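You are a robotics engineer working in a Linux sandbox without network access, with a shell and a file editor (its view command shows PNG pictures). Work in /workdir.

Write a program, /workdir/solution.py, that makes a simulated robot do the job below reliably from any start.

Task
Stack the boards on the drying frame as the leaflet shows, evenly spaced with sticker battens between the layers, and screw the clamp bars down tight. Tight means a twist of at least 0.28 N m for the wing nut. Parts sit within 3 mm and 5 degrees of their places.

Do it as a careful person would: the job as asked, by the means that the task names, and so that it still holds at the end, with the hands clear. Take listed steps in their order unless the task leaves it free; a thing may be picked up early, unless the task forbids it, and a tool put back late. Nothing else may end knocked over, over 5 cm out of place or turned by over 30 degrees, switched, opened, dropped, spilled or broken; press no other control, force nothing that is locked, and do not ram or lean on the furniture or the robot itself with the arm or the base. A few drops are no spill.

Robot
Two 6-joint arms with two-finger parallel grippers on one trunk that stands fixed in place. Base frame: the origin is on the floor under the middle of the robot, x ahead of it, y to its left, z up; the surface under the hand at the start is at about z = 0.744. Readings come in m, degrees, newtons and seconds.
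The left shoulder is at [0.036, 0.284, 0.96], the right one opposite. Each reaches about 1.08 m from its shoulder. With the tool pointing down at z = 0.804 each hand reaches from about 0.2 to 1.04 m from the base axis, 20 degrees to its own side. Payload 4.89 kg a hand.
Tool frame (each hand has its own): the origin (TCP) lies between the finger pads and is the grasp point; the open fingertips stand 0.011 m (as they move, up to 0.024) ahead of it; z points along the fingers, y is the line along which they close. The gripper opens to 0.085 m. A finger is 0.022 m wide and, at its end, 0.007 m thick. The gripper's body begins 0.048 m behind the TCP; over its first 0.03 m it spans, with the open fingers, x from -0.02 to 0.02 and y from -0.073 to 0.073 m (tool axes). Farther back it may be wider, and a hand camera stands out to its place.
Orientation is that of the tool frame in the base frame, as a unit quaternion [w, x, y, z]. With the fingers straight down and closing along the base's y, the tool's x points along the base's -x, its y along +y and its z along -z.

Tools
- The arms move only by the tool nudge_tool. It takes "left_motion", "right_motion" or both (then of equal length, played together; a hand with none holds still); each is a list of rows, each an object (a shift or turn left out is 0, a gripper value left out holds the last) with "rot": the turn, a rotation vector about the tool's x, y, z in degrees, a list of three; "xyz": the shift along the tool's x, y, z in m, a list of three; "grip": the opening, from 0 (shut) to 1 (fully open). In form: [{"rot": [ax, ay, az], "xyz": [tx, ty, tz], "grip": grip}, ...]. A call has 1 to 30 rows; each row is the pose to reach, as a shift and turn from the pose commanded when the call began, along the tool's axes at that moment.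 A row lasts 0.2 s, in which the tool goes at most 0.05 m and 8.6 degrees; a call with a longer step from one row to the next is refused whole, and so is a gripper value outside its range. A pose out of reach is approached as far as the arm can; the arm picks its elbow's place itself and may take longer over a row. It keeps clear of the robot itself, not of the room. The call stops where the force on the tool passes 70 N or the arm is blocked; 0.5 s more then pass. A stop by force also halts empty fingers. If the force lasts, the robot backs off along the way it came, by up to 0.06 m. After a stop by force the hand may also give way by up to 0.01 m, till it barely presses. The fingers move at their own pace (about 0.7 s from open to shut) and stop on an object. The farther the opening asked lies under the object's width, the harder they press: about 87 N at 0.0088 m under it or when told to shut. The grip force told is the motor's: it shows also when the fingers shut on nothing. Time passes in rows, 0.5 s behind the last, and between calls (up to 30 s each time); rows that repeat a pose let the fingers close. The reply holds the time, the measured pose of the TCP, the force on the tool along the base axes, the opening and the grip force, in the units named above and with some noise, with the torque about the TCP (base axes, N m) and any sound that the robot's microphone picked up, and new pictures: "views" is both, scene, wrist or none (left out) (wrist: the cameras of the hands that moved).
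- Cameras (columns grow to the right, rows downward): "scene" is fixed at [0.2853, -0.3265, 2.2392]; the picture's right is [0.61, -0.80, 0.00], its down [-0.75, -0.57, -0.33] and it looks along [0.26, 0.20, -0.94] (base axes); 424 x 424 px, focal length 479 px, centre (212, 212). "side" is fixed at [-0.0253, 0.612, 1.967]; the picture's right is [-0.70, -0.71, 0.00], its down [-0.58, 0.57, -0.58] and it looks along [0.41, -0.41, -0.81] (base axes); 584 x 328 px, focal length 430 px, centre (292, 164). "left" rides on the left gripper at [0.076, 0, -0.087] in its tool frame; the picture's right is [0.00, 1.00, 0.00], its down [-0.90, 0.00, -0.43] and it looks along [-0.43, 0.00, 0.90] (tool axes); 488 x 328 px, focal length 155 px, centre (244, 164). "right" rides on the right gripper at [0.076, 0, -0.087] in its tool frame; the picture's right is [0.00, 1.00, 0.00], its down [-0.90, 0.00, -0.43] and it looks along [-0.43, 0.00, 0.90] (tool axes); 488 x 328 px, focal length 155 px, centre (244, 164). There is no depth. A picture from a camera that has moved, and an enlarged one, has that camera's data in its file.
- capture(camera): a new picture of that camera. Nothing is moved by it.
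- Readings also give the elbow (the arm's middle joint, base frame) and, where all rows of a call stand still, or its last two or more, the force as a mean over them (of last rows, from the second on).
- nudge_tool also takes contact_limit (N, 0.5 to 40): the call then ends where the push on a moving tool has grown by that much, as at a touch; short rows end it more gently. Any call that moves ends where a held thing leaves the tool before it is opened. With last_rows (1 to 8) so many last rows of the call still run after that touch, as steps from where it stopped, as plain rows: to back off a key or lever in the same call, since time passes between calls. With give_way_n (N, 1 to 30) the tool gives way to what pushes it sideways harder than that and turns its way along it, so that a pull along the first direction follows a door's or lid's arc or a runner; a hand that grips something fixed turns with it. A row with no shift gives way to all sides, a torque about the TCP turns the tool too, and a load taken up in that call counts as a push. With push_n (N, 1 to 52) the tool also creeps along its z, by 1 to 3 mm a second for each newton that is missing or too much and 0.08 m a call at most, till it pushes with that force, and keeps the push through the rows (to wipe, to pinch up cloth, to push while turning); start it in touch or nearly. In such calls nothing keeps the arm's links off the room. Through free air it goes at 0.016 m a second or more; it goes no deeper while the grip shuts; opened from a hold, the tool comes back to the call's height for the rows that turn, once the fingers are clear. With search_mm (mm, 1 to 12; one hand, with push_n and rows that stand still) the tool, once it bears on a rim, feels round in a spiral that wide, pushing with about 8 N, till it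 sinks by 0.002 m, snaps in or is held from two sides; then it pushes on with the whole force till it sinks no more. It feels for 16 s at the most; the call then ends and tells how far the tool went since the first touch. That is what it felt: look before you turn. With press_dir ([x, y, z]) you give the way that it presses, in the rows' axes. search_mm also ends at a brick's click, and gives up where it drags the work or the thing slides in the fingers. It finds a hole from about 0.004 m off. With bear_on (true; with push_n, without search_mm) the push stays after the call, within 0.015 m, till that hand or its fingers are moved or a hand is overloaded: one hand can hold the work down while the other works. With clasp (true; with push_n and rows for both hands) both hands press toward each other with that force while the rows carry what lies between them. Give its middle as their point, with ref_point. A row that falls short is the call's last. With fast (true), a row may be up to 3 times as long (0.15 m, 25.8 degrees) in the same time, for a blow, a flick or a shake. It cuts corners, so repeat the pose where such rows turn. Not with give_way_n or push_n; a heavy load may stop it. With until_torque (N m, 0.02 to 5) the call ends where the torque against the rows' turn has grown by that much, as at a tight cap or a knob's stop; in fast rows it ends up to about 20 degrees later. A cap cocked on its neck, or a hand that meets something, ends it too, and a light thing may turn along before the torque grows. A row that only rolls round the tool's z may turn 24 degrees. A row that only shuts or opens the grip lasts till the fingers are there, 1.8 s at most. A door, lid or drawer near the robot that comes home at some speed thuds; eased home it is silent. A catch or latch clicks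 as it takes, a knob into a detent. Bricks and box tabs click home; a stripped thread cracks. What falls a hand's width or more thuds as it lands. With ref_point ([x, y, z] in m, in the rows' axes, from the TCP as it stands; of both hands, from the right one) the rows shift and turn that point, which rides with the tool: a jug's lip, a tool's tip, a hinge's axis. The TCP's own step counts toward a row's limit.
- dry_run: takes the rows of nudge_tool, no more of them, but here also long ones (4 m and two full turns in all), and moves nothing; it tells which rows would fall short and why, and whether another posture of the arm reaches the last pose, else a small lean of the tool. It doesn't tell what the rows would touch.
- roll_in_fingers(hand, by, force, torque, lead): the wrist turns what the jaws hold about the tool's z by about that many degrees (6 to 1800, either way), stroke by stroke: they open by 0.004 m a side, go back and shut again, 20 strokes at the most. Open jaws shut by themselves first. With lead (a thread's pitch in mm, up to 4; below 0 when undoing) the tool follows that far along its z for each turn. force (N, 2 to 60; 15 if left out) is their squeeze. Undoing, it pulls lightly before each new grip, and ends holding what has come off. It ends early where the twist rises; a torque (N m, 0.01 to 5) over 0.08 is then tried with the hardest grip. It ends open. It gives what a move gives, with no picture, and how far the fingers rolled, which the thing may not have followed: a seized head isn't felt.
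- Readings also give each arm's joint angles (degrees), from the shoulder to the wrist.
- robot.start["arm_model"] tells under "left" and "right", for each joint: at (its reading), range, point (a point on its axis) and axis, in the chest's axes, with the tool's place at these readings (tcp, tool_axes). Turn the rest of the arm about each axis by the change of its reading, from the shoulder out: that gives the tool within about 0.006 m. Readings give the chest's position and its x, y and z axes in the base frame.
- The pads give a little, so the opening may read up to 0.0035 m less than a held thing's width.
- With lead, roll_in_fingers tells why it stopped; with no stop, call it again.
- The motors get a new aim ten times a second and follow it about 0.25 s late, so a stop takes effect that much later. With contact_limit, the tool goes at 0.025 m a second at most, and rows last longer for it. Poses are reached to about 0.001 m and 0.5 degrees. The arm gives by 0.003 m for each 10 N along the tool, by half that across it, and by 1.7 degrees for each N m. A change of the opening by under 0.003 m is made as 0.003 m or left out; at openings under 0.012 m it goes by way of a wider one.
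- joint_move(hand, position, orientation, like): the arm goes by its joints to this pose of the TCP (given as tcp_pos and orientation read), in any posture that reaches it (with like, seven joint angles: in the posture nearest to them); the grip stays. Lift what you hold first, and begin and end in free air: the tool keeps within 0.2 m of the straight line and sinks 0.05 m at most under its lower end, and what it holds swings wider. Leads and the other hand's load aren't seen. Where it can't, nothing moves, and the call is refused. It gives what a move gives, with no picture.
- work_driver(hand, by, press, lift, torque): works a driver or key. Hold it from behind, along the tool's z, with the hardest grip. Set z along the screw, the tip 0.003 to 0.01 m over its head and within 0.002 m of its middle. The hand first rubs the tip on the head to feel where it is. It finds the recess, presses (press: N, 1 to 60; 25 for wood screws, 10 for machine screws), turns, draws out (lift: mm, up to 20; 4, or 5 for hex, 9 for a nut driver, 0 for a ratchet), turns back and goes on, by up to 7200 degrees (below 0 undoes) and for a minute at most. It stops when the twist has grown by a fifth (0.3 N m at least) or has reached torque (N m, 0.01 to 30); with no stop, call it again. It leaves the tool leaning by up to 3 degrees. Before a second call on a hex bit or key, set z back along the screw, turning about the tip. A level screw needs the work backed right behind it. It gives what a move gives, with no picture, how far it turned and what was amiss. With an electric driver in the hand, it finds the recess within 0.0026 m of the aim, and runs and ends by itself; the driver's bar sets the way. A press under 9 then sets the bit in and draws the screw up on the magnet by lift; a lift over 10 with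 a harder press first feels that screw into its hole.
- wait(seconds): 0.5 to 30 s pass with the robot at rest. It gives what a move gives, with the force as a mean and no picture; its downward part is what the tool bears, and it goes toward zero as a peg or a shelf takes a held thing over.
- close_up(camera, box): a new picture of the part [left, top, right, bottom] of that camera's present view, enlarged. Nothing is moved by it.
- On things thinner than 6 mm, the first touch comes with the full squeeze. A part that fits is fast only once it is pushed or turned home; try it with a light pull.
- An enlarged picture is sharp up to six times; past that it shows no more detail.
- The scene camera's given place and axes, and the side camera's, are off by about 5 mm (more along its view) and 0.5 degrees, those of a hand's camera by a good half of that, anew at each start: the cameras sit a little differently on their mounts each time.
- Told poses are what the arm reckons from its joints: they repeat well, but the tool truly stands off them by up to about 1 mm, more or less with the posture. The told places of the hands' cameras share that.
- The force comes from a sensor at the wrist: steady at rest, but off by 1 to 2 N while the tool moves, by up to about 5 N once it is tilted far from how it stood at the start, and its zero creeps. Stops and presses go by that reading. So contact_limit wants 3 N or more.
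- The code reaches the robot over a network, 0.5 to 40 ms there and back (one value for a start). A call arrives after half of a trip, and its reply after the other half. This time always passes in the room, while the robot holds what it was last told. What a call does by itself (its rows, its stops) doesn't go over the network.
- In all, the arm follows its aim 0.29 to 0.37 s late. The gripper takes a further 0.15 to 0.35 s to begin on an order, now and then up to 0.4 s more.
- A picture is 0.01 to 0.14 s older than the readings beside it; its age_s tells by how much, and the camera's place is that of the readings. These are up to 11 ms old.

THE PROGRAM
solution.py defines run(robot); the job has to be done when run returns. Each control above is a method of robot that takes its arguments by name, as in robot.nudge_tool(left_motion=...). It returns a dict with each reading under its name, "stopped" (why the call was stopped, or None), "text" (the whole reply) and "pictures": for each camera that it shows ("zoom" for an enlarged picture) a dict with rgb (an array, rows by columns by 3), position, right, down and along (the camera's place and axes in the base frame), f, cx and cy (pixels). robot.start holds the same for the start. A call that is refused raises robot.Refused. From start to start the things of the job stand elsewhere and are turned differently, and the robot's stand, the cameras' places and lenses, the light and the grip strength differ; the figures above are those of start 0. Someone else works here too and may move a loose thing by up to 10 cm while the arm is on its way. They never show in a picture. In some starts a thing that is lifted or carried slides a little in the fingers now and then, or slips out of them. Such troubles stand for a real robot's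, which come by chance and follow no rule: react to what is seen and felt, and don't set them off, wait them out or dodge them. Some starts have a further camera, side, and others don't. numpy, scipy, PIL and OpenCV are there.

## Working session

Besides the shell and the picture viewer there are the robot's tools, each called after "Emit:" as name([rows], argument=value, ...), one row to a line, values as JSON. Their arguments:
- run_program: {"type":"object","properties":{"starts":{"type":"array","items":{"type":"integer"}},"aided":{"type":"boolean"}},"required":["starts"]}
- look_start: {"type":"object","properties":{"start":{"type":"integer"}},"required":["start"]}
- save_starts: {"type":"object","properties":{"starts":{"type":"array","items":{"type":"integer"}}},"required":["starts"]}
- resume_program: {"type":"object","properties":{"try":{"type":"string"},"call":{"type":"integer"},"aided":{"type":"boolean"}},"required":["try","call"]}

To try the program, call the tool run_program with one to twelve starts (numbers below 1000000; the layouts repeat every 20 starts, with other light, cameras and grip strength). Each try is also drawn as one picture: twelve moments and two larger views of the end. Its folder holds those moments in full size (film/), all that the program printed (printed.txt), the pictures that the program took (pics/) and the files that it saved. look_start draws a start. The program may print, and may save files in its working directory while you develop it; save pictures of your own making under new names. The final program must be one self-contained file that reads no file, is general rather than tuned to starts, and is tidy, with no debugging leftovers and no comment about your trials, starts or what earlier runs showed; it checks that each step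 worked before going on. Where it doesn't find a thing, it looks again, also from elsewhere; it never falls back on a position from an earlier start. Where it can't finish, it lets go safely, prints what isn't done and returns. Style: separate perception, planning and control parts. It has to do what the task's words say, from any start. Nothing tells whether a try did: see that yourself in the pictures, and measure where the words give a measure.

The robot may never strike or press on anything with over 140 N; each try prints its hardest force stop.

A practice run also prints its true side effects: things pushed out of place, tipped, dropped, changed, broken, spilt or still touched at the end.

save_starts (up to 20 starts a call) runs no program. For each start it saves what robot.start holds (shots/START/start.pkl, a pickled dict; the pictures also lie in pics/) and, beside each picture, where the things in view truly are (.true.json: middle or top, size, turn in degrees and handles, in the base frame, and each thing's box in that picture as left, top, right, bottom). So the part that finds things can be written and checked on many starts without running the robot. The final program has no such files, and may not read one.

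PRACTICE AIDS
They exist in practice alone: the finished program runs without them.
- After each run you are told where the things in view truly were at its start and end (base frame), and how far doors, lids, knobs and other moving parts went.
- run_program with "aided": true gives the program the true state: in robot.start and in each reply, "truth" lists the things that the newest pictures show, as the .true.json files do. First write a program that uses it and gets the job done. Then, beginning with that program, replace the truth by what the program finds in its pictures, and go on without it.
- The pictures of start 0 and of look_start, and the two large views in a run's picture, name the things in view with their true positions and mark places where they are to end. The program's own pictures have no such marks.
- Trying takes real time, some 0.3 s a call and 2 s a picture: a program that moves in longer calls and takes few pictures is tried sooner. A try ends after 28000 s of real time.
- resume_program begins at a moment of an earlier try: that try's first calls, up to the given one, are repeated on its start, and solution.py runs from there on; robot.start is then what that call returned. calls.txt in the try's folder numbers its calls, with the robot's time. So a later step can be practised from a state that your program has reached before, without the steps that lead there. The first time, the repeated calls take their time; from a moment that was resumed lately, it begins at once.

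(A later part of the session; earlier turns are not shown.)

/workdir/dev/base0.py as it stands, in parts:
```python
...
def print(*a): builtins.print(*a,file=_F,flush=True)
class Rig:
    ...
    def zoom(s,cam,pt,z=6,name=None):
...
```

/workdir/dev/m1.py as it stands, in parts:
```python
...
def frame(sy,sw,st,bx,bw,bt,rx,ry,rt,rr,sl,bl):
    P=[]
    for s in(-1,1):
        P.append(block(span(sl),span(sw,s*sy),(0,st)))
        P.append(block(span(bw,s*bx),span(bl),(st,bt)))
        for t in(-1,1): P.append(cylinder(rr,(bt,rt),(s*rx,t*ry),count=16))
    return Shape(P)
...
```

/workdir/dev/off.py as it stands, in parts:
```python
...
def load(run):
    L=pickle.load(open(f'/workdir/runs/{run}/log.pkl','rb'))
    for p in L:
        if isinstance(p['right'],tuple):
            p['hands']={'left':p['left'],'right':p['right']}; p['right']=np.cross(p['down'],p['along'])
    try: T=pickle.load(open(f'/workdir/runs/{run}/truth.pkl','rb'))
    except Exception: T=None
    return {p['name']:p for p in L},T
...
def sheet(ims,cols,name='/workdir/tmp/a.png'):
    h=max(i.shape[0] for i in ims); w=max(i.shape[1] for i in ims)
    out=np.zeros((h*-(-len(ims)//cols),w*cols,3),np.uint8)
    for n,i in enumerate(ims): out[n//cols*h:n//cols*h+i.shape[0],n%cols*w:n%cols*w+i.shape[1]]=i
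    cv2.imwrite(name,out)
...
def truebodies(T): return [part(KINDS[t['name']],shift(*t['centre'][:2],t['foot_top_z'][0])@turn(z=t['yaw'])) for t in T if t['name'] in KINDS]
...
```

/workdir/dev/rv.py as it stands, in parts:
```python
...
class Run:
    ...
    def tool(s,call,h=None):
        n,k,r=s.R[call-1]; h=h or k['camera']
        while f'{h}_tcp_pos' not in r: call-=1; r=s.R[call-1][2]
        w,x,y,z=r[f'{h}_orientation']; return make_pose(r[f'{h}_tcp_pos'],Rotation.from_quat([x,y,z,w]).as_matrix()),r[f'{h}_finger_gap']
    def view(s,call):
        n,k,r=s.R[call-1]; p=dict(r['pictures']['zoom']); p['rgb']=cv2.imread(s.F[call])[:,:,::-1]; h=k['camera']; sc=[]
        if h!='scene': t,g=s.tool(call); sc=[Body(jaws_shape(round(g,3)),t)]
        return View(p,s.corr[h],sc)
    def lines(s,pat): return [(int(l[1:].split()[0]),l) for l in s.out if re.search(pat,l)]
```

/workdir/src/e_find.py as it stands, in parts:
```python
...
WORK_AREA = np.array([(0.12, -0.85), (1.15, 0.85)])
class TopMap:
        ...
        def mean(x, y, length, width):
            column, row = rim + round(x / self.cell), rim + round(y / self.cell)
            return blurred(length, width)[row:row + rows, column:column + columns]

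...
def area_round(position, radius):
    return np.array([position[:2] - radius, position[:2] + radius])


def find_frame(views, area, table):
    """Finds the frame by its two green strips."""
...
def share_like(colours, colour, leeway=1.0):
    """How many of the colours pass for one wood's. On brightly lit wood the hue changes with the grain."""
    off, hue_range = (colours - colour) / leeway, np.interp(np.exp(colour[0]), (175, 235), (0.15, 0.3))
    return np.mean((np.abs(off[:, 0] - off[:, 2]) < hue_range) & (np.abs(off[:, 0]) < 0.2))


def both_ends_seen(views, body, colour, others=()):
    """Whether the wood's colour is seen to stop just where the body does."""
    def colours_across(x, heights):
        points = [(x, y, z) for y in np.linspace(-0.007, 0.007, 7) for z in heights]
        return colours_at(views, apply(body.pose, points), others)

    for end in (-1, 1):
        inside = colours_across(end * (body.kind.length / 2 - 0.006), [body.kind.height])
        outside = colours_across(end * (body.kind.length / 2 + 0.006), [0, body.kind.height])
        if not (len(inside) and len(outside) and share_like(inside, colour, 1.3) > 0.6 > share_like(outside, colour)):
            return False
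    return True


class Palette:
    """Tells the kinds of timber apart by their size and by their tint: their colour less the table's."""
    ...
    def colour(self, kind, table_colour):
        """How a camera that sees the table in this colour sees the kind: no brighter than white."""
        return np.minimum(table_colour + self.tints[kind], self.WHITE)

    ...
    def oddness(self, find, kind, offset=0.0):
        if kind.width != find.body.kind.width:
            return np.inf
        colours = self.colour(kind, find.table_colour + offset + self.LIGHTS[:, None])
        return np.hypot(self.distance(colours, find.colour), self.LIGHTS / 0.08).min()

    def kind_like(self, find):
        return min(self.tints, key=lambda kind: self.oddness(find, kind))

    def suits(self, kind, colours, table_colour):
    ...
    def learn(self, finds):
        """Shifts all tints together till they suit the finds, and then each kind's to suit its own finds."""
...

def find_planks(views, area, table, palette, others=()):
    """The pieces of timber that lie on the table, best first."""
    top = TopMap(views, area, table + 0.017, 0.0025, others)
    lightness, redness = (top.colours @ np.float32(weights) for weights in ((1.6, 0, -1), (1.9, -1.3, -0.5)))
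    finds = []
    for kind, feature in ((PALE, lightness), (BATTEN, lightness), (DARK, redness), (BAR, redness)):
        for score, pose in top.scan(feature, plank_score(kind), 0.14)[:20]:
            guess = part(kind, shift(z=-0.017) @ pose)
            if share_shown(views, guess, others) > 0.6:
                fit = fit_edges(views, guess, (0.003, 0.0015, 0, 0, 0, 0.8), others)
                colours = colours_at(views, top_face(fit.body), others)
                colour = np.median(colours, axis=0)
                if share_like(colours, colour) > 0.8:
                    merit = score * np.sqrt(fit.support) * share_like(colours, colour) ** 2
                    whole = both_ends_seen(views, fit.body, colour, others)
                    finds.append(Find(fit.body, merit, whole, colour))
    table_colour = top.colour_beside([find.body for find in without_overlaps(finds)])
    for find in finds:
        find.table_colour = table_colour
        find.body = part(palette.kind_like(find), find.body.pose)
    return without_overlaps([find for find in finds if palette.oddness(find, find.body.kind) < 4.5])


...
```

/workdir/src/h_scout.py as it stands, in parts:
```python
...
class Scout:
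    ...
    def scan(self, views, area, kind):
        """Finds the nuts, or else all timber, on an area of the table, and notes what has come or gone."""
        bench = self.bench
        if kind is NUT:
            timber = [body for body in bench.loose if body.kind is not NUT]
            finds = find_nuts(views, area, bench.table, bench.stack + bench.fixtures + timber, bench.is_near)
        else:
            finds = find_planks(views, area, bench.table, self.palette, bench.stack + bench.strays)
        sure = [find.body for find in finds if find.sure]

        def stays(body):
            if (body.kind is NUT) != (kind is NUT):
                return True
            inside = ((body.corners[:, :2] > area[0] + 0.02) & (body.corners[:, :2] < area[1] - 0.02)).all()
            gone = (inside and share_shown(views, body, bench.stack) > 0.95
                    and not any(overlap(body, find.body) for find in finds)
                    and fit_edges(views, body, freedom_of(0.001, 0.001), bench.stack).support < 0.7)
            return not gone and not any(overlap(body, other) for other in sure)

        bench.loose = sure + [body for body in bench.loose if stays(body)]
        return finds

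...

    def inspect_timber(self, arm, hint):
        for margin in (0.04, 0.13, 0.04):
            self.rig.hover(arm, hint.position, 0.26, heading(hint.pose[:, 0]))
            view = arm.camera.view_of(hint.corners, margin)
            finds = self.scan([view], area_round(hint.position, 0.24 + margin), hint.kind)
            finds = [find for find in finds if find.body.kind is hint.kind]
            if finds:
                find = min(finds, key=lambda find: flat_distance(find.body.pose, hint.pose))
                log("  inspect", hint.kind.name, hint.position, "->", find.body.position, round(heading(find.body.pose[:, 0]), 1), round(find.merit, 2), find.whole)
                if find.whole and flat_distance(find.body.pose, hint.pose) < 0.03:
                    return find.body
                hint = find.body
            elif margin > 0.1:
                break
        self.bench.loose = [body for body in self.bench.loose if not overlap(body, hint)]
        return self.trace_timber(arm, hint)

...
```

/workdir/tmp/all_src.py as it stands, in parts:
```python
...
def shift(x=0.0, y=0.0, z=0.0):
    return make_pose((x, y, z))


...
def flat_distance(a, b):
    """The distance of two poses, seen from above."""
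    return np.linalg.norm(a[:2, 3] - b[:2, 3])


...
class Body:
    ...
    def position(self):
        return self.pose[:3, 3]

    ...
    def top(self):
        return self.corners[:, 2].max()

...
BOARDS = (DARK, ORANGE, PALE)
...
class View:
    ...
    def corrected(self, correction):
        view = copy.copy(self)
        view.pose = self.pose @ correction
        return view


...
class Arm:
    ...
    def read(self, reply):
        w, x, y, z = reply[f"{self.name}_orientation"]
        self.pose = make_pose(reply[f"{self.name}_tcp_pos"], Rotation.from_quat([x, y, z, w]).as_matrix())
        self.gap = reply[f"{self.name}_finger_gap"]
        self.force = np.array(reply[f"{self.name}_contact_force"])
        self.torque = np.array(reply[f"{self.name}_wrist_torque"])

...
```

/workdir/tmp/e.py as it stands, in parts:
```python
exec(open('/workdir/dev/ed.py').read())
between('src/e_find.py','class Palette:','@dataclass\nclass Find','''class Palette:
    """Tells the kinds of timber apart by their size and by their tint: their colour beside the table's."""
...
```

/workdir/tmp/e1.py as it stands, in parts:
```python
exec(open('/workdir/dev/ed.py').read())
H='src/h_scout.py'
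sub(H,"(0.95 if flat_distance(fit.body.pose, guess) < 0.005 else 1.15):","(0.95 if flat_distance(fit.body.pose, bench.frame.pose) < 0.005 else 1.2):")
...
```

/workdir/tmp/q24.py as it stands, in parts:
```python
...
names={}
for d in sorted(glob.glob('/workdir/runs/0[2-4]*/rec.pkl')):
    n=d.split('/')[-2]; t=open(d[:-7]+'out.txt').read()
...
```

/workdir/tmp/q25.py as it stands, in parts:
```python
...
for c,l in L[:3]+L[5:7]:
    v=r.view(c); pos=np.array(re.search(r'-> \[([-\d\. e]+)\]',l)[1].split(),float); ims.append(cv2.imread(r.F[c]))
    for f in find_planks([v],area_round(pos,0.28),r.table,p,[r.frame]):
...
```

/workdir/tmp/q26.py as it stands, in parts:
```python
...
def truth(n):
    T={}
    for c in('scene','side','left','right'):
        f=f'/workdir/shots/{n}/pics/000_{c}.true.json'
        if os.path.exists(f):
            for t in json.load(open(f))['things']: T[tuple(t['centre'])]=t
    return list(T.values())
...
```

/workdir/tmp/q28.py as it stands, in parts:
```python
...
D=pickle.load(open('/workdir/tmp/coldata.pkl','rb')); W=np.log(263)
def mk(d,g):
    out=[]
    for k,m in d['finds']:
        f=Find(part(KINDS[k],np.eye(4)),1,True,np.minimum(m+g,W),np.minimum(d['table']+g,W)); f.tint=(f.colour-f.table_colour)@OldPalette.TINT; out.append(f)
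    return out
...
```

```bash
cd /workdir && cat > tmp/q30.py <<'E'
exec(open('/workdir/tmp/q28.py').read().split('for gs,gh')[0])
R={k:[] for k in BOARDS}
for n,o in D.items():
    pn=Palette(); pn.learn(mk(o['scene'],0))
    for c in('left','right'):
        for f in mk(o[c],0) if c in o else []:
            if f.body.kind in BOARDS and f.colour[0]<5.48: e=f.colour-pn.colour(f.body.kind,f.table_colour); R[f.body.kind].append((e[0]-e[2],e[0]-e[1],e[1]-e[2],e[0]-2*e[1]+e[2],e[0]))
for k,r in R.items(): r=np.array(r); print(k.name,'R-B,R-G,G-B,R-2G+B,R std',r.std(0),'max',np.abs(r).max(0),'corr',np.corrcoef(r.T)[0,1].round(2),np.percentile(r[:,4],[0,1,5,95,99,100]))
def ev(tag):
    out=[]
    for gs,gh in((0,0),(0,0.2),(0.2,0)):
        r=[]
        for n,o in D.items():
            pn=Palette(); pn.learn(mk(o['scene'],gs))
            for c in('left','right'):
                for f in mk(o[c],gh) if c in o else []:
                    k=f.body.kind; od=lambda k:pn.oddness(f,k); r.append((od(k),min(od(b) for b in BOARDS if b is not k)-od(k) if k in BOARDS else 9))
        r=np.array(r); out.append('odd %.1f margin %.1f <1:%d <0:%d med %.1f'%(r[:,0].max(),r[:,1].min(),(r[:,1]<1).sum(),(r[:,1]<0).sum(),np.median(r[r[:,1]<9,1])))
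    print(tag,' | '.join(out))
ev('now')
Palette.TRAITS=np.array([[1,1,1],[0,-2,0],[-1,1,0]])
for sc in((0.07,0.04,0.11),(0.06,0.04,0.11),(0.06,0.05,0.09),(0.07,0.05,0.11)):
    Palette.SCATTER=np.array(sc); ev(sc)
E
time python3 tmp/q30.py
```

```text
dark board R-B,R-G,G-B,R-2G+B,R std [0.043 0.025 0.037 0.046 0.057] max [0.15  0.08  0.215 0.28  0.236] corr 0.52 [-0.127 -0.093 -0.062  0.123  0.16   0.236]
orange board R-B,R-G,G-B,R-2G+B,R std [0.051 0.025 0.041 0.044 0.049] max [0.16  0.083 0.128 0.133 0.443] corr 0.62 [-0.443 -0.132 -0.09   0.044  0.063  0.163]
pale board R-B,R-G,G-B,R-2G+B,R std [0.024 0.011 0.021 0.023 0.063] max [0.085 0.04  0.073 0.08  0.298] corr 0.53 [-0.298 -0.124 -0.081  0.118  0.166  0.193]
now odd 3.7 margin -2.4 <1:6 <0:1 med 3.3 | odd 3.7 margin -2.4 <1:12 <0:1 med 2.9 | odd 3.6 margin -2.4 <1:6 <0:1 med 3.3
(0.07, 0.04, 0.11) odd 7.3 margin -2.4 <1:7 <0:7 med 3.9 | odd 7.3 margin -2.3 <1:12 <0:6 med 3.7 | odd 7.3 margin -2.4 <1:6 <0:4 med 3.8
(0.06, 0.04, 0.11) odd 7.5 margin -2.3 <1:7 <0:7 med 4.3 | odd 7.5 margin -2.2 <1:12 <0:6 med 4.0 | odd 7.5 margin -2.4 <1:6 <0:4 med 4.2
(0.06, 0.05, 0.09) odd 6.4 margin -1.7 <1:7 <0:6 med 4.3 | odd 6.4 margin -1.7 <1:10 <0:5 med 3.9 | odd 6.2 margin -1.6 <1:5 <0:4 med 4.2
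(0.07, 0.05, 0.11) odd 6.1 margin -1.5 <1:7 <0:6 med 3.8 | odd 6.1 margin -1.5 <1:11 <0:5 med 3.6 | odd 6.0 margin -1.4 <1:6 <0:4 med 3.7
real	0m48.136s
user	0m48.237s
sys	0m0.061s
```

```bash
cd /workdir && python3 - <<'E'
def sub(f,a,b):
    s=open(f).read(); assert s.count(a)==1,(f,a,s.count(a)); open(f,'w').write(s.replace(a,b))
e='src/e_find.py'; h='src/h_scout.py'
sub(e,'''    def kind_like(self, find):
        return min(self.tints, key=lambda kind: self.oddness(find, kind))
''','''    def kind_like(self, find, earlier):
        """Glare or a hand's shadow may deceive, so in doubt a piece keeps the kind that was seen there before."""
        before = [body.kind for body in earlier if flat_distance(body.pose, find.body.pose) < 0.015]
        return min(self.tints, key=lambda kind: self.oddness(find, kind) - 2 * (kind in before))
''')
sub(e,'palette.kind_like(find)','palette.kind_like(find, earlier)')
sub(e,'def find_planks(views, area, table, palette, others=()):','def find_planks(views, area, table, palette, others, earlier=()):')
sub(h,'self.palette, bench.stack + bench.strays)','self.palette, bench.stack + bench.strays, bench.loose)')
E
grep -a " inspect " runs/044_start430/out.txt | sed 's/  */ /g' | awk '{print $1,$4,$5,$(NF-1),$NF}' | tr '\n' ';'; echo; cat runs/04*/out.txt | grep -a " inspect .*True" | awk '{print $(NF-1),$4}' | sort -n | head -12 | tr '\n' ';'
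cat > tmp/q31.py <<'E'
exec(open('/workdir/dev/rv.py').read())
def gain(v,g):
    v=copy.copy(v); v.image=np.minimum(v.image*g,255); return v
for name,calls,gains in(('044_start425',(284,286),(1,1.2)),('044_start430',None,(1,1.07,1.13))):
    r=Run(name); c=r.lines('leaflet scene')[0][0]
    vs=[r.view(k) for k in range(c-4,c)]
    p=Palette(); p.learn([f for f in find_planks(vs,WORK_AREA,r.table,p,[r.frame]) if f.merit>0.22])
    print(name,Counter(f.body.kind.name for f in find_planks(vs,WORK_AREA,r.table,p,[r.frame]) if f.sure))
    for c in calls or [c for c,l in r.lines(' inspect (pale|orange)') if r.R[c-1][1]['camera']=='left'][-4:]:
        for g in gains:
            v=gain(r.view(c),g)
            print(c,g,[(f.body.kind.name[:3],f.body.position[:2].round(2).tolist(),round(float(f.merit),2),f.whole,round(float(p.oddness(f,f.body.kind)),1)) for f in find_planks([v],area_round(r.tool(c)[0][:3,3],0.3),r.table,p,[r.frame])],np.median(v.image[...,0]).round())
E
python3 tmp/q31.py
```

```text
[43 dark board 0.51 True;[70 dark board 0.54 True;[97 dark board 0.54 True;[123 sticker batten 0.37 True;[149 sticker batten 0.33 True;[177 orange board 0.49 False;[179 orange board 0.59 False;[181 orange board 0.47 False;[214 orange board 0.5 True;[266 orange board 0.49 False;[268 orange board 0.54 False;[334 sticker batten 0.39 True;[361 sticker batten 0.32 True;[390 pale board 0.17 True;[415 pale board 0.08 False;[417 pale board 0.35 True;[444 pale board 0.42 True;[472 clamp bar 0.5 True;[499 clamp bar 0.5 True;
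0.17 pale;0.18 pale;0.29 sticker;0.29 sticker;0.3 clamp;0.3 clamp;0.3 sticker;0.31 sticker;0.31 sticker;0.31 sticker;0.31 sticker;0.32 clamp;044_start425 Counter({'sticker batten': 4, 'orange board': 3, 'dark board': 3, 'pale board': 3, 'clamp bar': 2})
284 1 [('ora', [0.56, 0.33], 0.97, True, 0.5), ('pal', [0.46, 0.32], 0.46, True, 1.0), ('pal', [0.7, 0.33], 0.37, False, 1.0)] 157.0
284 1.2 [('ora', [0.56, 0.33], 0.77, True, 0.7), ('pal', [0.46, 0.32], 0.29, True, 0.4), ('pal', [0.7, 0.33], 0.23, False, 0.6)] 189.0
286 1 [('ora', [0.56, 0.33], 0.96, True, 0.9), ('pal', [0.46, 0.32], 0.45, True, 0.9), ('pal', [0.7, 0.33], 0.41, True, 1.0)] 152.0
286 1.2 [('ora', [0.56, 0.33], 0.76, True, 0.6), ('pal', [0.46, 0.32], 0.3, True, 0.3), ('pal', [0.7, 0.33], 0.27, True, 0.5)] 182.0
044_start430 Counter({'sticker batten': 4, 'orange board': 3, 'dark board': 3, 'pale board': 3, 'clamp bar': 2})
268 1 [('ora', [0.68, 0.39], 0.73, True, 0.8), ('pal', [0.61, 0.41], 0.35, True, 0.3)] 201.0
268 1.07 [('ora', [0.68, 0.39], 0.61, True, 0.5), ('pal', [0.61, 0.41], 0.25, True, 0.3)] 215.0
268 1.13 [('ora', [0.68, 0.39], 0.53, True, 0.5), ('pal', [0.61, 0.41], 0.18, False, 0.0)] 227.0
390 1 [('pal', [0.81, 0.27], 0.19, True, 0.1)] 218.0
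390 1.07 [] 234.0
390 1.13 [] 247.0
415 1 [('pal', [0.6, 0.38], 0.08, False, 0.7)] 193.0
415 1.07 [] 207.0
415 1.13 [] 218.0
417 1 [('pal', [0.61, 0.41], 0.35, True, 0.2), ('cla', [0.33, 0.41], 0.09, False, 3.9), ('cla', [0.41, 0.49], 0.08, True, 3.5)] 197.0
417 1.07 [('pal', [0.61, 0.41], 0.26, True, 0.2), ('cla', [0.33, 0.41], 0.09, False, 3.9), ('cla', [0.41, 0.49], 0.08, True, 3.5)] 211.0
417 1.13 [('pal', [0.61, 0.41], 0.2, True, 0.0), ('cla', [0.33, 0.41], 0.09, False, 3.9), ('cla', [0.41, 0.49], 0.07, True, 3.5)] 223.0
```

```bash
cd /workdir && cat > tmp/q32.py <<'E'
exec(open('/workdir/dev/rv.py').read())
r=Run('044_start430')
sheet([cv2.imread(r.F[c]) for c in (390,415,417)],3)
D=pickle.load(open('/workdir/tmp/coldata.pkl','rb'))
print(sorted([(int(np.exp(d['table'].mean())-8),n,c) for n,o in D.items() for c,d in o.items()])[::-1][:12])
print(sorted([(int(np.exp(d['table'].mean())-8),n,c) for n,o in D.items() for c,d in o.items()])[:6])
E
python3 tmp/q32.py
```

```text
[(199, '1010', 'left'), (187, '1010', 'right'), (175, '30', 'scene'), (173, '115', 'right'), (173, '1032', 'right'), (171, '115', 'scene'), (169, '53', 'scene'), (168, '109', 'right'), (168, '100', 'right'), (167, '1010', 'scene'), (165, '44', 'left'), (165, '13', 'left')]
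[(84, '1001', 'right'), (85, '1033', 'scene'), (86, '1033', 'right'), (86, '27', 'scene'), (88, '33', 'left'), (89, '27', 'right')]
```

View /workdir/tmp/a.png

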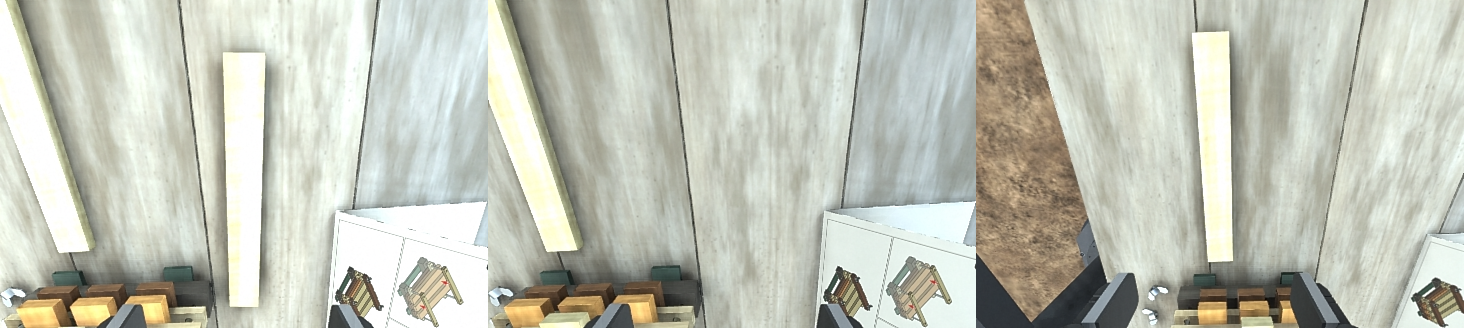

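```bash
cd /workdir && python3 - <<'E'
def sub(f,a,b):
    s=open(f).read(); assert s.count(a)==1,(f,a,s.count(a)); open(f,'w').write(s.replace(a,b))
e='src/e_find.py'
sub(e,'''        if not (len(inside) and len(outside) and share_like(inside, colour, 1.3) > 0.6 > share_like(outside, colour)):
            return False
''','''        if not (len(inside) and len(outside)
                and share_like(inside, colour, 1.3) > 0.6 > share_like(outside, np.median(inside, axis=0), 0.7)):
            return False
''')
sub(e,'''((1.6, 0, -1), (1.9, -1.3, -0.5)))
''','''((1.6, 0, -1), (1.9, -1.3, -0.5)))
    lightness *= np.interp(Palette.WHITE - top.table_colour[0], (0.15, 0.3), (2, 1))  # glare leaves little contrast
''')
E
python3 tmp/q31.py | tail -12 | cut -c1-220; grep -n "def forget" -A8 src/f_plan.py
cat > tmp/q33.py <<'E'
exec(open('/workdir/dev/rv.py').read())
import json,os
from multiprocessing import Pool
def truth(n):
    T={}
    for c in('scene','side','left','right'):
        f=f'/workdir/shots/{n}/pics/000_{c}.true.json'
        if os.path.exists(f):
            for t in json.load(open(f))['things']: T[tuple(t['centre'])]=t
    return truebodies(T.values())
def job(name):
    r=Run(name); c=r.lines('leaflet scene')[0][0]; T=truth(int(name.split('start')[1])%20)
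    vs=[r.view(k) for k in range(c-4,c)]
    f=find_frame(vs,area_round(r.frame.position,0.25),r.table); co=shift(*(vs[0].pose[:3,:3].T@(r.frame.position-f.body.position))); vs=[v.corrected(co) for v in vs]
    p=Palette(); p.learn([f for f in find_planks(vs,WORK_AREA,r.table,p,[r.frame]) if f.merit>0.22])
    def judge(F):
        out=Counter()
        for f in F:
            m=[t for t in T if flat_distance(t.pose,f.body.pose)<0.02]
            if f.sure: out['ok' if m and m[0].kind is f.body.kind else ('WRONG',f.body.kind.name,m[0].kind.name) if m else ('false',f.body.kind.name[:3],*f.body.position[:2].round(2).tolist(),round(float(f.merit),2))]+=1
        return out
    a=judge(find_planks(vs,WORK_AREA,r.table,p,[r.frame])); b=Counter(); miss=[]
    L=r.lines(' inspect .*True')
    for c,l in L[0:1]+L[3:4]+L[5:6]+L[10:11]:
        pos=np.array(re.search(r'-> \[([-\d\. e]+)\]',l)[1].split(),float); F=find_planks([r.view(c)],area_round(pos,0.28),r.table,p,[r.frame]); b+=judge(F)
        if not any(f.sure and np.linalg.norm(f.body.position-pos)<0.003 for f in F): miss.append(c)
    return name,dict(a),dict(b),miss
names={}
for d in sorted(glob.glob('/workdir/runs/0[2-4]*/rec.pkl')):
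    n=d.split('/')[-2]; t=open(d[:-7]+'out.txt').read()
    if 'leaflet scene' in t and t.count(' inspect ')>4 and len(glob.glob(d[:-7]+'pics/*zoom.png'))>100: names[n.split('start')[-1]]=n
def safe(n):
    try: return job(n)
    except Exception as e: return n,{'ok':15,'err':repr(e)},{},[]
cv2.setNumThreads(1)
with Pool(2) as P: R=P.map(safe,list(names.values()),1)
print(len(R),sum(x[1]['ok'] for x in R),sum(x[2].get('ok',0) for x in R))
for x in R:
    if len(x[1])>1 or len(x[2])>1 or x[3] or x[1]['ok']<15: print(*x)
E
(OMP_NUM_THREADS=1 OPENBLAS_NUM_THREADS=1 timeout 520 python3 tmp/q33.py)
```

```text
268 1 [('ora', [0.68, 0.39], 1.14, True, 0.5), ('pal', [0.61, 0.41], 0.54, True, 0.5), ('pal', [0.81, 0.26], 0.18, False, 0.6)] 201.0
268 1.07 [('ora', [0.68, 0.39], 1.23, True, 0.3), ('pal', [0.61, 0.41], 0.5, True, 0.3), ('pal', [0.81, 0.27], 0.17, False, 0.4)] 215.0
268 1.13 [('ora', [0.68, 0.39], 1.06, True, 0.3), ('pal', [0.61, 0.41], 0.36, True, 0.0), ('pal', [0.83, 0.33], 0.13, False, 0.4)] 227.0
390 1 [('pal', [0.81, 0.27], 0.38, True, 0.1), ('pal', [0.6, 0.38], 0.09, False, 0.2)] 218.0
390 1.07 [('pal', [0.81, 0.27], 0.24, True, 0.0)] 234.0
390 1.13 [('pal', [0.81, 0.27], 0.16, True, 0.0)] 247.0
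415 1 [('pal', [0.61, 0.41], 0.15, False, 0.9)] 193.0
415 1.07 [('sti', [0.61, 0.38], 0.13, True, 2.1)] 207.0
415 1.13 [('pal', [0.6, 0.38], 0.11, False, 0.8)] 218.0
417 1 [('pal', [0.61, 0.41], 0.53, True, 0.2), ('cla', [0.33, 0.41], 0.09, False, 3.9), ('cla', [0.41, 0.49], 0.08, True, 3.5)] 197.0
417 1.07 [('pal', [0.61, 0.41], 0.52, True, 0.2), ('cla', [0.33, 0.41], 0.09, False, 3.9), ('cla', [0.41, 0.49], 0.08, True, 3.5)] 211.0
417 1.13 [('pal', [0.61, 0.41], 0.39, True, 0.0), ('cla', [0.33, 0.41], 0.09, False, 3.9), ('cla', [0.41, 0.49], 0.07, True, 3.5)] 223.0
33 487 291
038_start306 {'ok': 15, ('false', 'cla', 0.19, -0.25, 0.21): 1} {'ok': 8} []
038_start341 {'ok': 15} {'ok': 9, ('false', 'sti', 0.64, -0.1, 0.49): 1} []
038_start347 {'ok': 15} {'ok': 10, ('false', 'sti', 0.49, -0.42, 0.48): 1} []
040_start401 {'ok': 14} {'ok': 12} []
040_start406 {'ok': 14} {'ok': 8, ('false', 'dar', 0.24, -0.48, 0.36): 1} []
043_start409 {'ok': 14} {'ok': 7} []
040_start417 {'ok': 13} {'ok': 7, ('false', 'dar', 0.29, 0.34, 0.56): 1} []
044_start421 {'ok': 14} {'ok': 11} []
044_start425 {'ok': 15} {'ok': 7, ('false', 'dar', 0.49, -0.49, 0.65): 1} []
044_start428 {'ok': 13} {'ok': 11} []
```

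```bash
cd /workdir && python3 - <<'E'
def sub(f,a,b):
    s=open(f).read(); assert s.count(a)==1,(f,a,s.count(a)); open(f,'w').write(s.replace(a,b))
h='src/h_scout.py'
sub(h,'''            elif margin > 0.1:
                break
''','''            elif margin > 0.1 and hint is first and hint not in self.bench.loose:
                return None
''')
sub(h,'''    def inspect_timber(self, arm, hint):
''','''    def inspect_timber(self, arm, hint):
        """Measures a piece of timber from above; if that leaves a doubt, from three sides."""
        first = hint
''')
E
grep -n "def forget" -A6 src/*.py | cut -c1-160; dev/build.sh && dev/final.sh tmp/final_check.py | grep -v pyflakes
```

```text
src/c_models.py:241:    def forget(self, body):
src/c_models.py-242-        self.loose = [other for other in self.loose if other is not body]
src/c_models.py-243-        self.strays = [other for other in self.strays if other is not body]
src/c_models.py-244-
src/c_models.py-245-    def note_moved(self, body):
src/c_models.py-246-        """Notes a part that the hand has left at a place where it has not been seen yet."""
src/c_models.py-247-        (self.loose if body.kind is NUT else self.strays).append(body)
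2438 tmp/final_check.py
```

Emit:
run_program(starts=[425,1010,1019,1001,435,436,437,438])

```text
start 425: the program ran to its end; ended at 1955 s after 1055 calls; force stops 0; side effects: none; picture: runs/048_start425/film.png
truly, at the start (base frame, m): drying frame middle [0.631, -0.016, 0.813], turned -79.0 degrees; dark board middle [0.329, 0.285, 0.742], turned -79.0 degrees; dark board middle [0.635, 0.324, 0.742], turned -76.0 degrees; dark board middle [0.481, -0.437, 0.742], turned -72.0 degrees; sticker batten middle [0.646, -0.413, 0.74], turned -77.0 degrees; sticker batten middle [0.69, -0.364, 0.74], turned -79.0 degrees; orange board middle [0.41, 0.278, 0.742], turned -77.0 degrees; orange board middle [0.556, 0.329, 0.742], turned -74.0 degrees; orange board middle [0.764, 0.387, 0.742], turned -82.0 degrees; sticker batten middle [0.73, -0.342, 0.74], turned -77.0 degrees; sticker batten middle [0.783, -0.33, 0.74], turned -77.0 degrees; pale board middle [0.463, 0.323, 0.742], turned -78.0 degrees; pale board middle [0.698, 0.328, 0.742], turned -78.0 degrees; pale board middle [0.573, -0.394, 0.742], turned -76.0 degrees; clamp bar middle [0.832, -0.319, 0.744], turned -79.0 degrees; clamp bar middle [0.87, -0.216, 0.744], turned 103.0 degrees
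truly, at the end (base frame, m): drying frame middle [0.631, -0.016, 0.813], turned -79.0 degrees; dark board middle [0.631, -0.015, 0.788], turned -79.0 degrees; dark board middle [0.569, -0.029, 0.788], turned -79.0 degrees; dark board middle [0.691, -0.004, 0.788], turned -78.0 degrees; sticker batten middle [0.609, 0.093, 0.836], turned 12.0 degrees; sticker batten middle [0.652, -0.123, 0.836], turned -168.0 degrees; orange board middle [0.57, -0.029, 0.82], turned -79.0 degrees; orange board middle [0.631, -0.016, 0.82], turned -79.0 degrees; orange board middle [0.692, -0.004, 0.82], turned -78.0 degrees; sticker batten middle [0.653, -0.123, 0.804], turned -169.0 degrees; sticker batten middle [0.609, 0.092, 0.804], turned 12.0 degrees; pale board middle [0.57, -0.029, 0.852], turned -79.0 degrees; pale board middle [0.631, -0.016, 0.852], turned -78.0 degrees; pale board middle [0.691, -0.004, 0.852], turned -78.0 degrees; clamp bar middle [0.608, 0.092, 0.872], turned 12.0 degrees; clamp bar middle [0.653, -0.123, 0.872], turned 11.0 degrees
Setback: the orange board slipped out of the fingers
Setback: the fingers did not close on the wing nut
The stack is built and all wing nuts are tight.

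start 1010: the program ran to its end; ended at 1882 s after 1027 calls; force stops 0; side effects: none; picture: runs/048_start1010/film.png
truly, at the start (base frame, m): drying frame middle [0.593, 0.067, 0.816], turned -101.0 degrees; dark board middle [0.467, 0.448, 0.746], turned -102.0 degrees; dark board middle [0.756, 0.404, 0.746], turned -103.0 degrees; dark board middle [0.34, -0.212, 0.746], turned -96.0 degrees; sticker batten middle [0.476, -0.259, 0.744], turned 81.0 degrees; sticker batten middle [0.533, -0.241, 0.744], turned -98.0 degrees; orange board middle [0.537, 0.408, 0.746], turned -98.0 degrees; orange board middle [0.68, 0.392, 0.746], turned -101.0 degrees; orange board middle [0.901, 0.329, 0.746], turned -102.0 degrees; sticker batten middle [0.578, -0.299, 0.744], turned -102.0 degrees; sticker batten middle [0.632, -0.286, 0.744], turned -101.0 degrees; pale board middle [0.607, 0.406, 0.746], turned -101.0 degrees; pale board middle [0.815, 0.266, 0.746], turned -104.0 degrees; pale board middle [0.403, -0.257, 0.746], turned -101.0 degrees; clamp bar middle [0.693, -0.278, 0.748], turned -100.0 degrees; clamp bar middle [0.755, -0.278, 0.748], turned 77.0 degrees
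truly, at the end (base frame, m): drying frame middle [0.593, 0.067, 0.816], turned -101.0 degrees; dark board middle [0.593, 0.067, 0.791], turned -101.0 degrees; dark board middle [0.532, 0.079, 0.791], turned -101.0 degrees; dark board middle [0.654, 0.055, 0.792], turned -101.0 degrees; sticker batten middle [0.614, 0.175, 0.807], turned 169.0 degrees; sticker batten middle [0.571, -0.041, 0.807], turned -11.0 degrees; orange board middle [0.532, 0.079, 0.823], turned -101.0 degrees; orange board middle [0.593, 0.066, 0.823], turned -101.0 degrees; orange board middle [0.654, 0.054, 0.823], turned -101.0 degrees; sticker batten middle [0.571, -0.041, 0.839], turned -11.0 degrees; sticker batten middle [0.614, 0.174, 0.839], turned -11.0 degrees; pale board middle [0.531, 0.079, 0.855], turned -101.0 degrees; pale board middle [0.592, 0.066, 0.855], turned -101.0 degrees; pale board middle [0.652, 0.054, 0.855], turned -101.0 degrees; clamp bar middle [0.571, -0.04, 0.875], turned -11.0 degrees; clamp bar middle [0.613, 0.174, 0.875], turned 169.0 degrees
Setback: the wing nut slipped out of the fingers
The stack is built and all wing nuts are tight.

start 1019: the program ran to its end; ended at 1912 s after 1110 calls; force stops 0; side effects: none; picture: runs/048_start1019/film.png
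truly, at the start (base frame, m): drying frame middle [0.708, -0.018, 0.816], turned -105.0 degrees; dark board middle [0.566, 0.388, 0.745], turned -104.0 degrees; dark board middle [0.865, 0.338, 0.745], turned -104.0 degrees; dark board middle [0.373, -0.253, 0.745], turned -104.0 degrees; sticker batten middle [0.522, -0.328, 0.743], turned -99.0 degrees; sticker batten middle [0.594, -0.312, 0.743], turned -106.0 degrees; orange board middle [0.651, 0.447, 0.745], turned -103.0 degrees; orange board middle [0.797, 0.373, 0.745], turned -101.0 degrees; orange board middle [0.978, 0.206, 0.745], turned -110.0 degrees; sticker batten middle [0.633, -0.328, 0.743], turned -105.0 degrees; sticker batten middle [0.673, -0.339, 0.743], turned 74.0 degrees; pale board middle [0.698, 0.354, 0.745], turned -105.0 degrees; pale board middle [0.923, 0.293, 0.745], turned -105.0 degrees; pale board middle [0.451, -0.313, 0.745], turned -107.0 degrees; clamp bar middle [0.744, -0.358, 0.747], turned -105.0 degrees; clamp bar middle [0.786, -0.421, 0.747], turned 78.0 degrees
truly, at the end (base frame, m): drying frame middle [0.708, -0.018, 0.816], turned -106.0 degrees; dark board middle [0.708, -0.018, 0.791], turned -106.0 degrees; dark board middle [0.649, -0.001, 0.791], turned -106.0 degrees; dark board middle [0.768, -0.034, 0.791], turned -105.0 degrees; sticker batten middle [0.738, 0.089, 0.839], turned -16.0 degrees; sticker batten middle [0.68, -0.124, 0.807], turned -15.0 degrees; orange board middle [0.769, -0.034, 0.823], turned -106.0 degrees; orange board middle [0.649, -0.001, 0.823], turned -106.0 degrees; orange board middle [0.709, -0.017, 0.823], turned -106.0 degrees; sticker batten middle [0.738, 0.088, 0.807], turned -16.0 degrees; sticker batten middle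 [0.679, -0.124, 0.839], turned 165.0 degrees; pale board middle [0.768, -0.034, 0.855], turned -106.0 degrees; pale board middle [0.709, -0.017, 0.855], turned -106.0 degrees; pale board middle [0.649, -0.001, 0.855], turned -106.0 degrees; clamp bar middle [0.68, -0.123, 0.875], turned -16.0 degrees; clamp bar middle [0.739, 0.088, 0.875], turned 164.0 degrees
Setback: the dark board is no longer where it was
The stack is built and all wing nuts are tight.

start 1001: the program ran to its end; ended at 1993 s after 1074 calls; force stops 0; side effects: none; picture: runs/048_start1001/film.png
truly, at the start (base frame, m): drying frame middle [0.482, 0.153, 0.821], turned -84.0 degrees; dark board middle [0.248, 0.472, 0.75], turned -88.0 degrees; dark board middle [0.538, 0.506, 0.75], turned -83.0 degrees; dark board middle [0.355, -0.262, 0.75], turned -82.0 degrees; sticker batten middle [0.481, -0.201, 0.748], turned -85.0 degrees; sticker batten middle [0.526, -0.169, 0.748], turned -81.0 degrees; orange board middle [0.329, 0.465, 0.75], turned -83.0 degrees; orange board middle [0.464, 0.489, 0.75], turned -83.0 degrees; orange board middle [0.7, 0.558, 0.75], turned -79.0 degrees; sticker batten middle [0.585, -0.181, 0.748], turned -88.0 degrees; sticker batten middle [0.643, -0.174, 0.748], turned -83.0 degrees; pale board middle [0.394, 0.507, 0.75], turned 95.0 degrees; pale board middle [0.616, 0.511, 0.75], turned -81.0 degrees; pale board middle [0.42, -0.216, 0.75], turned -85.0 degrees; clamp bar middle [0.691, -0.125, 0.752], turned 95.0 degrees; clamp bar middle [0.758, -0.135, 0.752], turned -77.0 degrees
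truly, at the end (base frame, m): drying frame middle [0.48, 0.156, 0.821], turned -86.0 degrees; dark board middle [0.541, 0.161, 0.796], turned 94.0 degrees; dark board middle [0.479, 0.156, 0.796], turned -87.0 degrees; dark board middle [0.418, 0.151, 0.796], turned -86.0 degrees; sticker batten middle [0.489, 0.046, 0.844], turned 5.0 degrees; sticker batten middle [0.488, 0.045, 0.812], turned 4.0 degrees; orange board middle [0.418, 0.151, 0.828], turned -86.0 degrees; orange board middle [0.48, 0.156, 0.828], turned -86.0 degrees; orange board middle [0.542, 0.16, 0.828], turned -86.0 degrees; sticker batten middle [0.472, 0.266, 0.812], turned 4.0 degrees; sticker batten middle [0.472, 0.265, 0.844], turned 4.0 degrees; pale board middle [0.48, 0.155, 0.86], turned 95.0 degrees; pale board middle [0.541, 0.16, 0.86], turned -86.0 degrees; pale board middle [0.418, 0.151, 0.86], turned -86.0 degrees; clamp bar middle [0.488, 0.046, 0.88], turned -176.0 degrees; clamp bar middle [0.471, 0.265, 0.88], turned 4.0 degrees
Setback: the dark board is no longer where it was
The stack is built and all wing nuts are tight.

start 435: the program ran to its end; ended at 1902 s after 1076 calls; force stops 0; side effects: none; picture: runs/048_start435/film.png
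truly, at the start (base frame, m): drying frame middle [0.671, -0.059, 0.824], turned -80.0 degrees; dark board middle [0.346, 0.208, 0.753], turned -78.0 degrees; dark board middle [0.653, 0.284, 0.753], turned -79.0 degrees; dark board middle [0.521, -0.483, 0.753], turned -81.0 degrees; sticker batten middle [0.653, -0.374, 0.751], turned -75.0 degrees; sticker batten middle [0.726, -0.442, 0.751], turned -78.0 degrees; orange board middle [0.432, 0.247, 0.753], turned -76.0 degrees; orange board middle [0.576, 0.27, 0.753], turned -76.0 degrees; orange board middle [0.802, 0.356, 0.753], turned -77.0 degrees; sticker batten middle [0.761, -0.38, 0.751], turned -78.0 degrees; sticker batten middle [0.813, -0.381, 0.751], turned -74.0 degrees; pale board middle [0.493, 0.273, 0.753], turned -76.0 degrees; pale board middle [0.75, 0.293, 0.753], turned -75.0 degrees; pale board middle [0.602, -0.444, 0.753], turned -74.0 degrees; clamp bar middle [0.895, -0.408, 0.755], turned 103.0 degrees; clamp bar middle [0.946, -0.259, 0.755], turned -73.0 degrees
truly, at the end (base frame, m): drying frame middle [0.672, -0.057, 0.824], turned -81.0 degrees; dark board middle [0.672, -0.057, 0.799], turned -81.0 degrees; dark board middle [0.612, -0.068, 0.799], turned -81.0 degrees; dark board middle [0.734, -0.047, 0.799], turned -81.0 degrees; sticker batten middle [0.691, -0.165, 0.815], turned -171.0 degrees; sticker batten middle [0.654, 0.052, 0.846], turned 10.0 degrees; orange board middle [0.611, -0.067, 0.831], turned -80.0 degrees; orange board middle [0.672, -0.057, 0.831], turned -81.0 degrees; orange board middle [0.733, -0.047, 0.831], turned -81.0 degrees; sticker batten middle [0.655, 0.051, 0.815], turned 9.0 degrees; sticker batten middle [0.69, -0.165, 0.847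], turned -171.0 degrees; pale board middle [0.61, -0.067, 0.862], turned -81.0 degrees; pale board middle [0.672, -0.057, 0.862], turned -81.0 degrees; pale board middle [0.733, -0.047, 0.863], turned -81.0 degrees; clamp bar middle [0.654, 0.051, 0.882], turned -171.0 degrees; clamp bar middle [0.689, -0.165, 0.882], turned -171.0 degrees
Setback: the dark board is no longer where it was
Setback: the wing nut slipped out of the fingers
The stack is built and all wing nuts are tight.

start 436: the program ran to its end; ended at 1773 s after 1037 calls; force stops 0; side effects: none; picture: runs/048_start436/film.png
truly, at the start (base frame, m): drying frame middle [0.625, 0.023, 0.819], turned -83.0 degrees; dark board middle [0.38, 0.32, 0.748], turned -78.0 degrees; dark board middle [0.668, 0.388, 0.748], turned -77.0 degrees; dark board middle [0.477, -0.329, 0.748], turned -84.0 degrees; sticker batten middle [0.631, -0.345, 0.746], turned -81.0 degrees; sticker batten middle [0.678, -0.316, 0.746], turned -80.0 degrees; orange board middle [0.459, 0.323, 0.748], turned -83.0 degrees; orange board middle [0.599, 0.362, 0.748], turned -81.0 degrees; orange board middle [0.815, 0.383, 0.748], turned -78.0 degrees; sticker batten middle [0.732, -0.33, 0.746], turned -85.0 degrees; sticker batten middle [0.779, -0.307, 0.746], turned -83.0 degrees; pale board middle [0.515, 0.393, 0.748], turned -82.0 degrees; pale board middle [0.743, 0.381, 0.748], turned -82.0 degrees; pale board middle [0.563, -0.368, 0.748], turned -78.0 degrees; clamp bar middle [0.833, -0.27, 0.75], turned -86.0 degrees; clamp bar middle [1.018, -0.307, 0.75], turned 92.0 degrees
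truly, at the end (base frame, m): drying frame middle [0.625, 0.024, 0.819], turned -84.0 degrees; dark board middle [0.625, 0.025, 0.794], turned -84.0 degrees; dark board middle [0.564, 0.018, 0.794], turned -84.0 degrees; dark board middle [0.687, 0.032, 0.794], turned -84.0 degrees; sticker batten middle [0.636, -0.085, 0.842], turned 6.0 degrees; sticker batten middle [0.636, -0.085, 0.81], turned 6.0 degrees; orange board middle [0.563, 0.019, 0.826], turned -84.0 degrees; orange board middle [0.625, 0.024, 0.826], turned -84.0 degrees; orange board middle [0.687, 0.03, 0.826], turned -84.0 degrees; sticker batten middle [0.613, 0.133, 0.841], turned 6.0 degrees; sticker batten middle [0.614, 0.133, 0.81], turned 6.0 degrees; pale board middle [0.562, 0.017, 0.857], turned -84.0 degrees; pale board middle [0.625, 0.025, 0.857], turned -84.0 degrees; pale board middle [0.686, 0.031, 0.858], turned -84.0 degrees; clamp bar middle [0.636, -0.085, 0.878], turned -174.0 degrees; clamp bar middle [0.613, 0.134, 0.877], turned -174.0 degrees
The stack is built and all wing nuts are tight.

start 437: the program ran to its end; ended at 1969 s after 1107 calls; force stops 0; side effects: none; picture: runs/048_start437/film.png
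truly, at the start (base frame, m): drying frame middle [0.495, 0.037, 0.815], turned -91.0 degrees; dark board middle [0.283, 0.4, 0.744], turned -91.0 degrees; dark board middle [0.575, 0.398, 0.744], turned -94.0 degrees; dark board middle [0.25, -0.257, 0.744], turned -89.0 degrees; sticker batten middle [0.407, -0.294, 0.742], turned -88.0 degrees; sticker batten middle [0.458, -0.276, 0.742], turned -93.0 degrees; orange board middle [0.358, 0.403, 0.744], turned -91.0 degrees; orange board middle [0.505, 0.363, 0.744], turned -91.0 degrees; orange board middle [0.749, 0.419, 0.744], turned -89.0 degrees; sticker batten middle [0.524, -0.303, 0.742], turned -91.0 degrees; sticker batten middle [0.59, -0.278, 0.742], turned -91.0 degrees; pale board middle [0.425, 0.369, 0.744], turned -95.0 degrees; pale board middle [0.679, 0.373, 0.744], turned -91.0 degrees; pale board middle [0.336, -0.287, 0.744], turned -87.0 degrees; clamp bar middle [0.64, -0.286, 0.746], turned -94.0 degrees; clamp bar middle [0.727, -0.338, 0.746], turned -98.0 degrees
truly, at the end (base frame, m): drying frame middle [0.495, 0.038, 0.815], turned -92.0 degrees; dark board middle [0.495, 0.038, 0.79], turned -91.0 degrees; dark board middle [0.433, 0.04, 0.79], turned -92.0 degrees; dark board middle [0.557, 0.037, 0.79], turned -92.0 degrees; sticker batten middle [0.498, 0.148, 0.838], turned -1.0 degrees; sticker batten middle [0.492, -0.072, 0.806], turned -2.0 degrees; orange board middle [0.432, 0.041, 0.822], turned -92.0 degrees; orange board middle [0.495, 0.038, 0.822], turned -92.0 degrees; orange board middle [0.556, 0.036, 0.822], turned -92.0 degrees; sticker batten middle [0.492, -0.072, 0.838], turned -2.0 degrees; sticker batten middle [0.498, 0.148, 0.806], turned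 -2.0 degrees; pale board middle [0.494, 0.039, 0.854], turned -92.0 degrees; pale board middle [0.556, 0.037, 0.854], turned -92.0 degrees; pale board middle [0.433, 0.04, 0.854], turned -92.0 degrees; clamp bar middle [0.491, -0.071, 0.874], turned -2.0 degrees; clamp bar middle [0.498, 0.147, 0.874], turned -2.0 degrees
The stack is built and all wing nuts are tight.

start 438: the program ran to its end; ended at 1816 s after 1031 calls; force stops 0; side effects: none; picture: runs/048_start438/film.png
truly, at the start (base frame, m): drying frame middle [0.668, -0.065, 0.811], turned -68.0 degrees; dark board middle [0.387, 0.234, 0.74], turned -81.0 degrees; dark board middle [0.673, 0.298, 0.74], turned -74.0 degrees; dark board middle [0.54, -0.449, 0.74], turned -76.0 degrees; sticker batten middle [0.685, -0.383, 0.738], turned -77.0 degrees; sticker batten middle [0.736, -0.392, 0.738], turned -77.0 degrees; orange board middle [0.463, 0.237, 0.74], turned -76.0 degrees; orange board middle [0.592, 0.311, 0.74], turned -76.0 degrees; orange board middle [0.824, 0.373, 0.74], turned -85.0 degrees; sticker batten middle [0.798, -0.423, 0.738], turned -79.0 degrees; sticker batten middle [0.831, -0.347, 0.738], turned -77.0 degrees; pale board middle [0.535, 0.254, 0.74], turned -76.0 degrees; pale board middle [0.751, 0.305, 0.74], turned -77.0 degrees; pale board middle [0.631, -0.462, 0.74], turned -76.0 degrees; clamp bar middle [0.902, -0.355, 0.742], turned -72.0 degrees; clamp bar middle [0.97, -0.376, 0.742], turned -75.0 degrees
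truly, at the end (base frame, m): drying frame middle [0.668, -0.064, 0.811], turned -68.0 degrees; dark board middle [0.668, -0.064, 0.786], turned -68.0 degrees; dark board middle [0.61, -0.087, 0.786], turned -68.0 degrees; dark board middle [0.725, -0.04, 0.786], turned -68.0 degrees; sticker batten middle [0.71, -0.166, 0.802], turned -158.0 degrees; sticker batten middle [0.709, -0.167, 0.834], turned -158.0 degrees; orange board middle [0.668, -0.065, 0.818], turned -68.0 degrees; orange board middle [0.61, -0.087, 0.818], turned -68.0 degrees; orange board middle [0.726, -0.041, 0.818], turned -68.0 degrees; sticker batten middle [0.628, 0.038, 0.833], turned 22.0 degrees; sticker batten middle [0.628, 0.038, 0.802], turned 22.0 degrees; pale board middle [0.668, -0.064, 0.849], turned -68.0 degrees; pale board middle [0.611, -0.087, 0.849], turned -68.0 degrees; pale board middle [0.726, -0.042, 0.85], turned -68.0 degrees; clamp bar middle [0.709, -0.167, 0.87], turned 21.0 degrees; clamp bar middle [0.627, 0.037, 0.869], turned 22.0 degrees
The stack is built and all wing nuts are tight.
```

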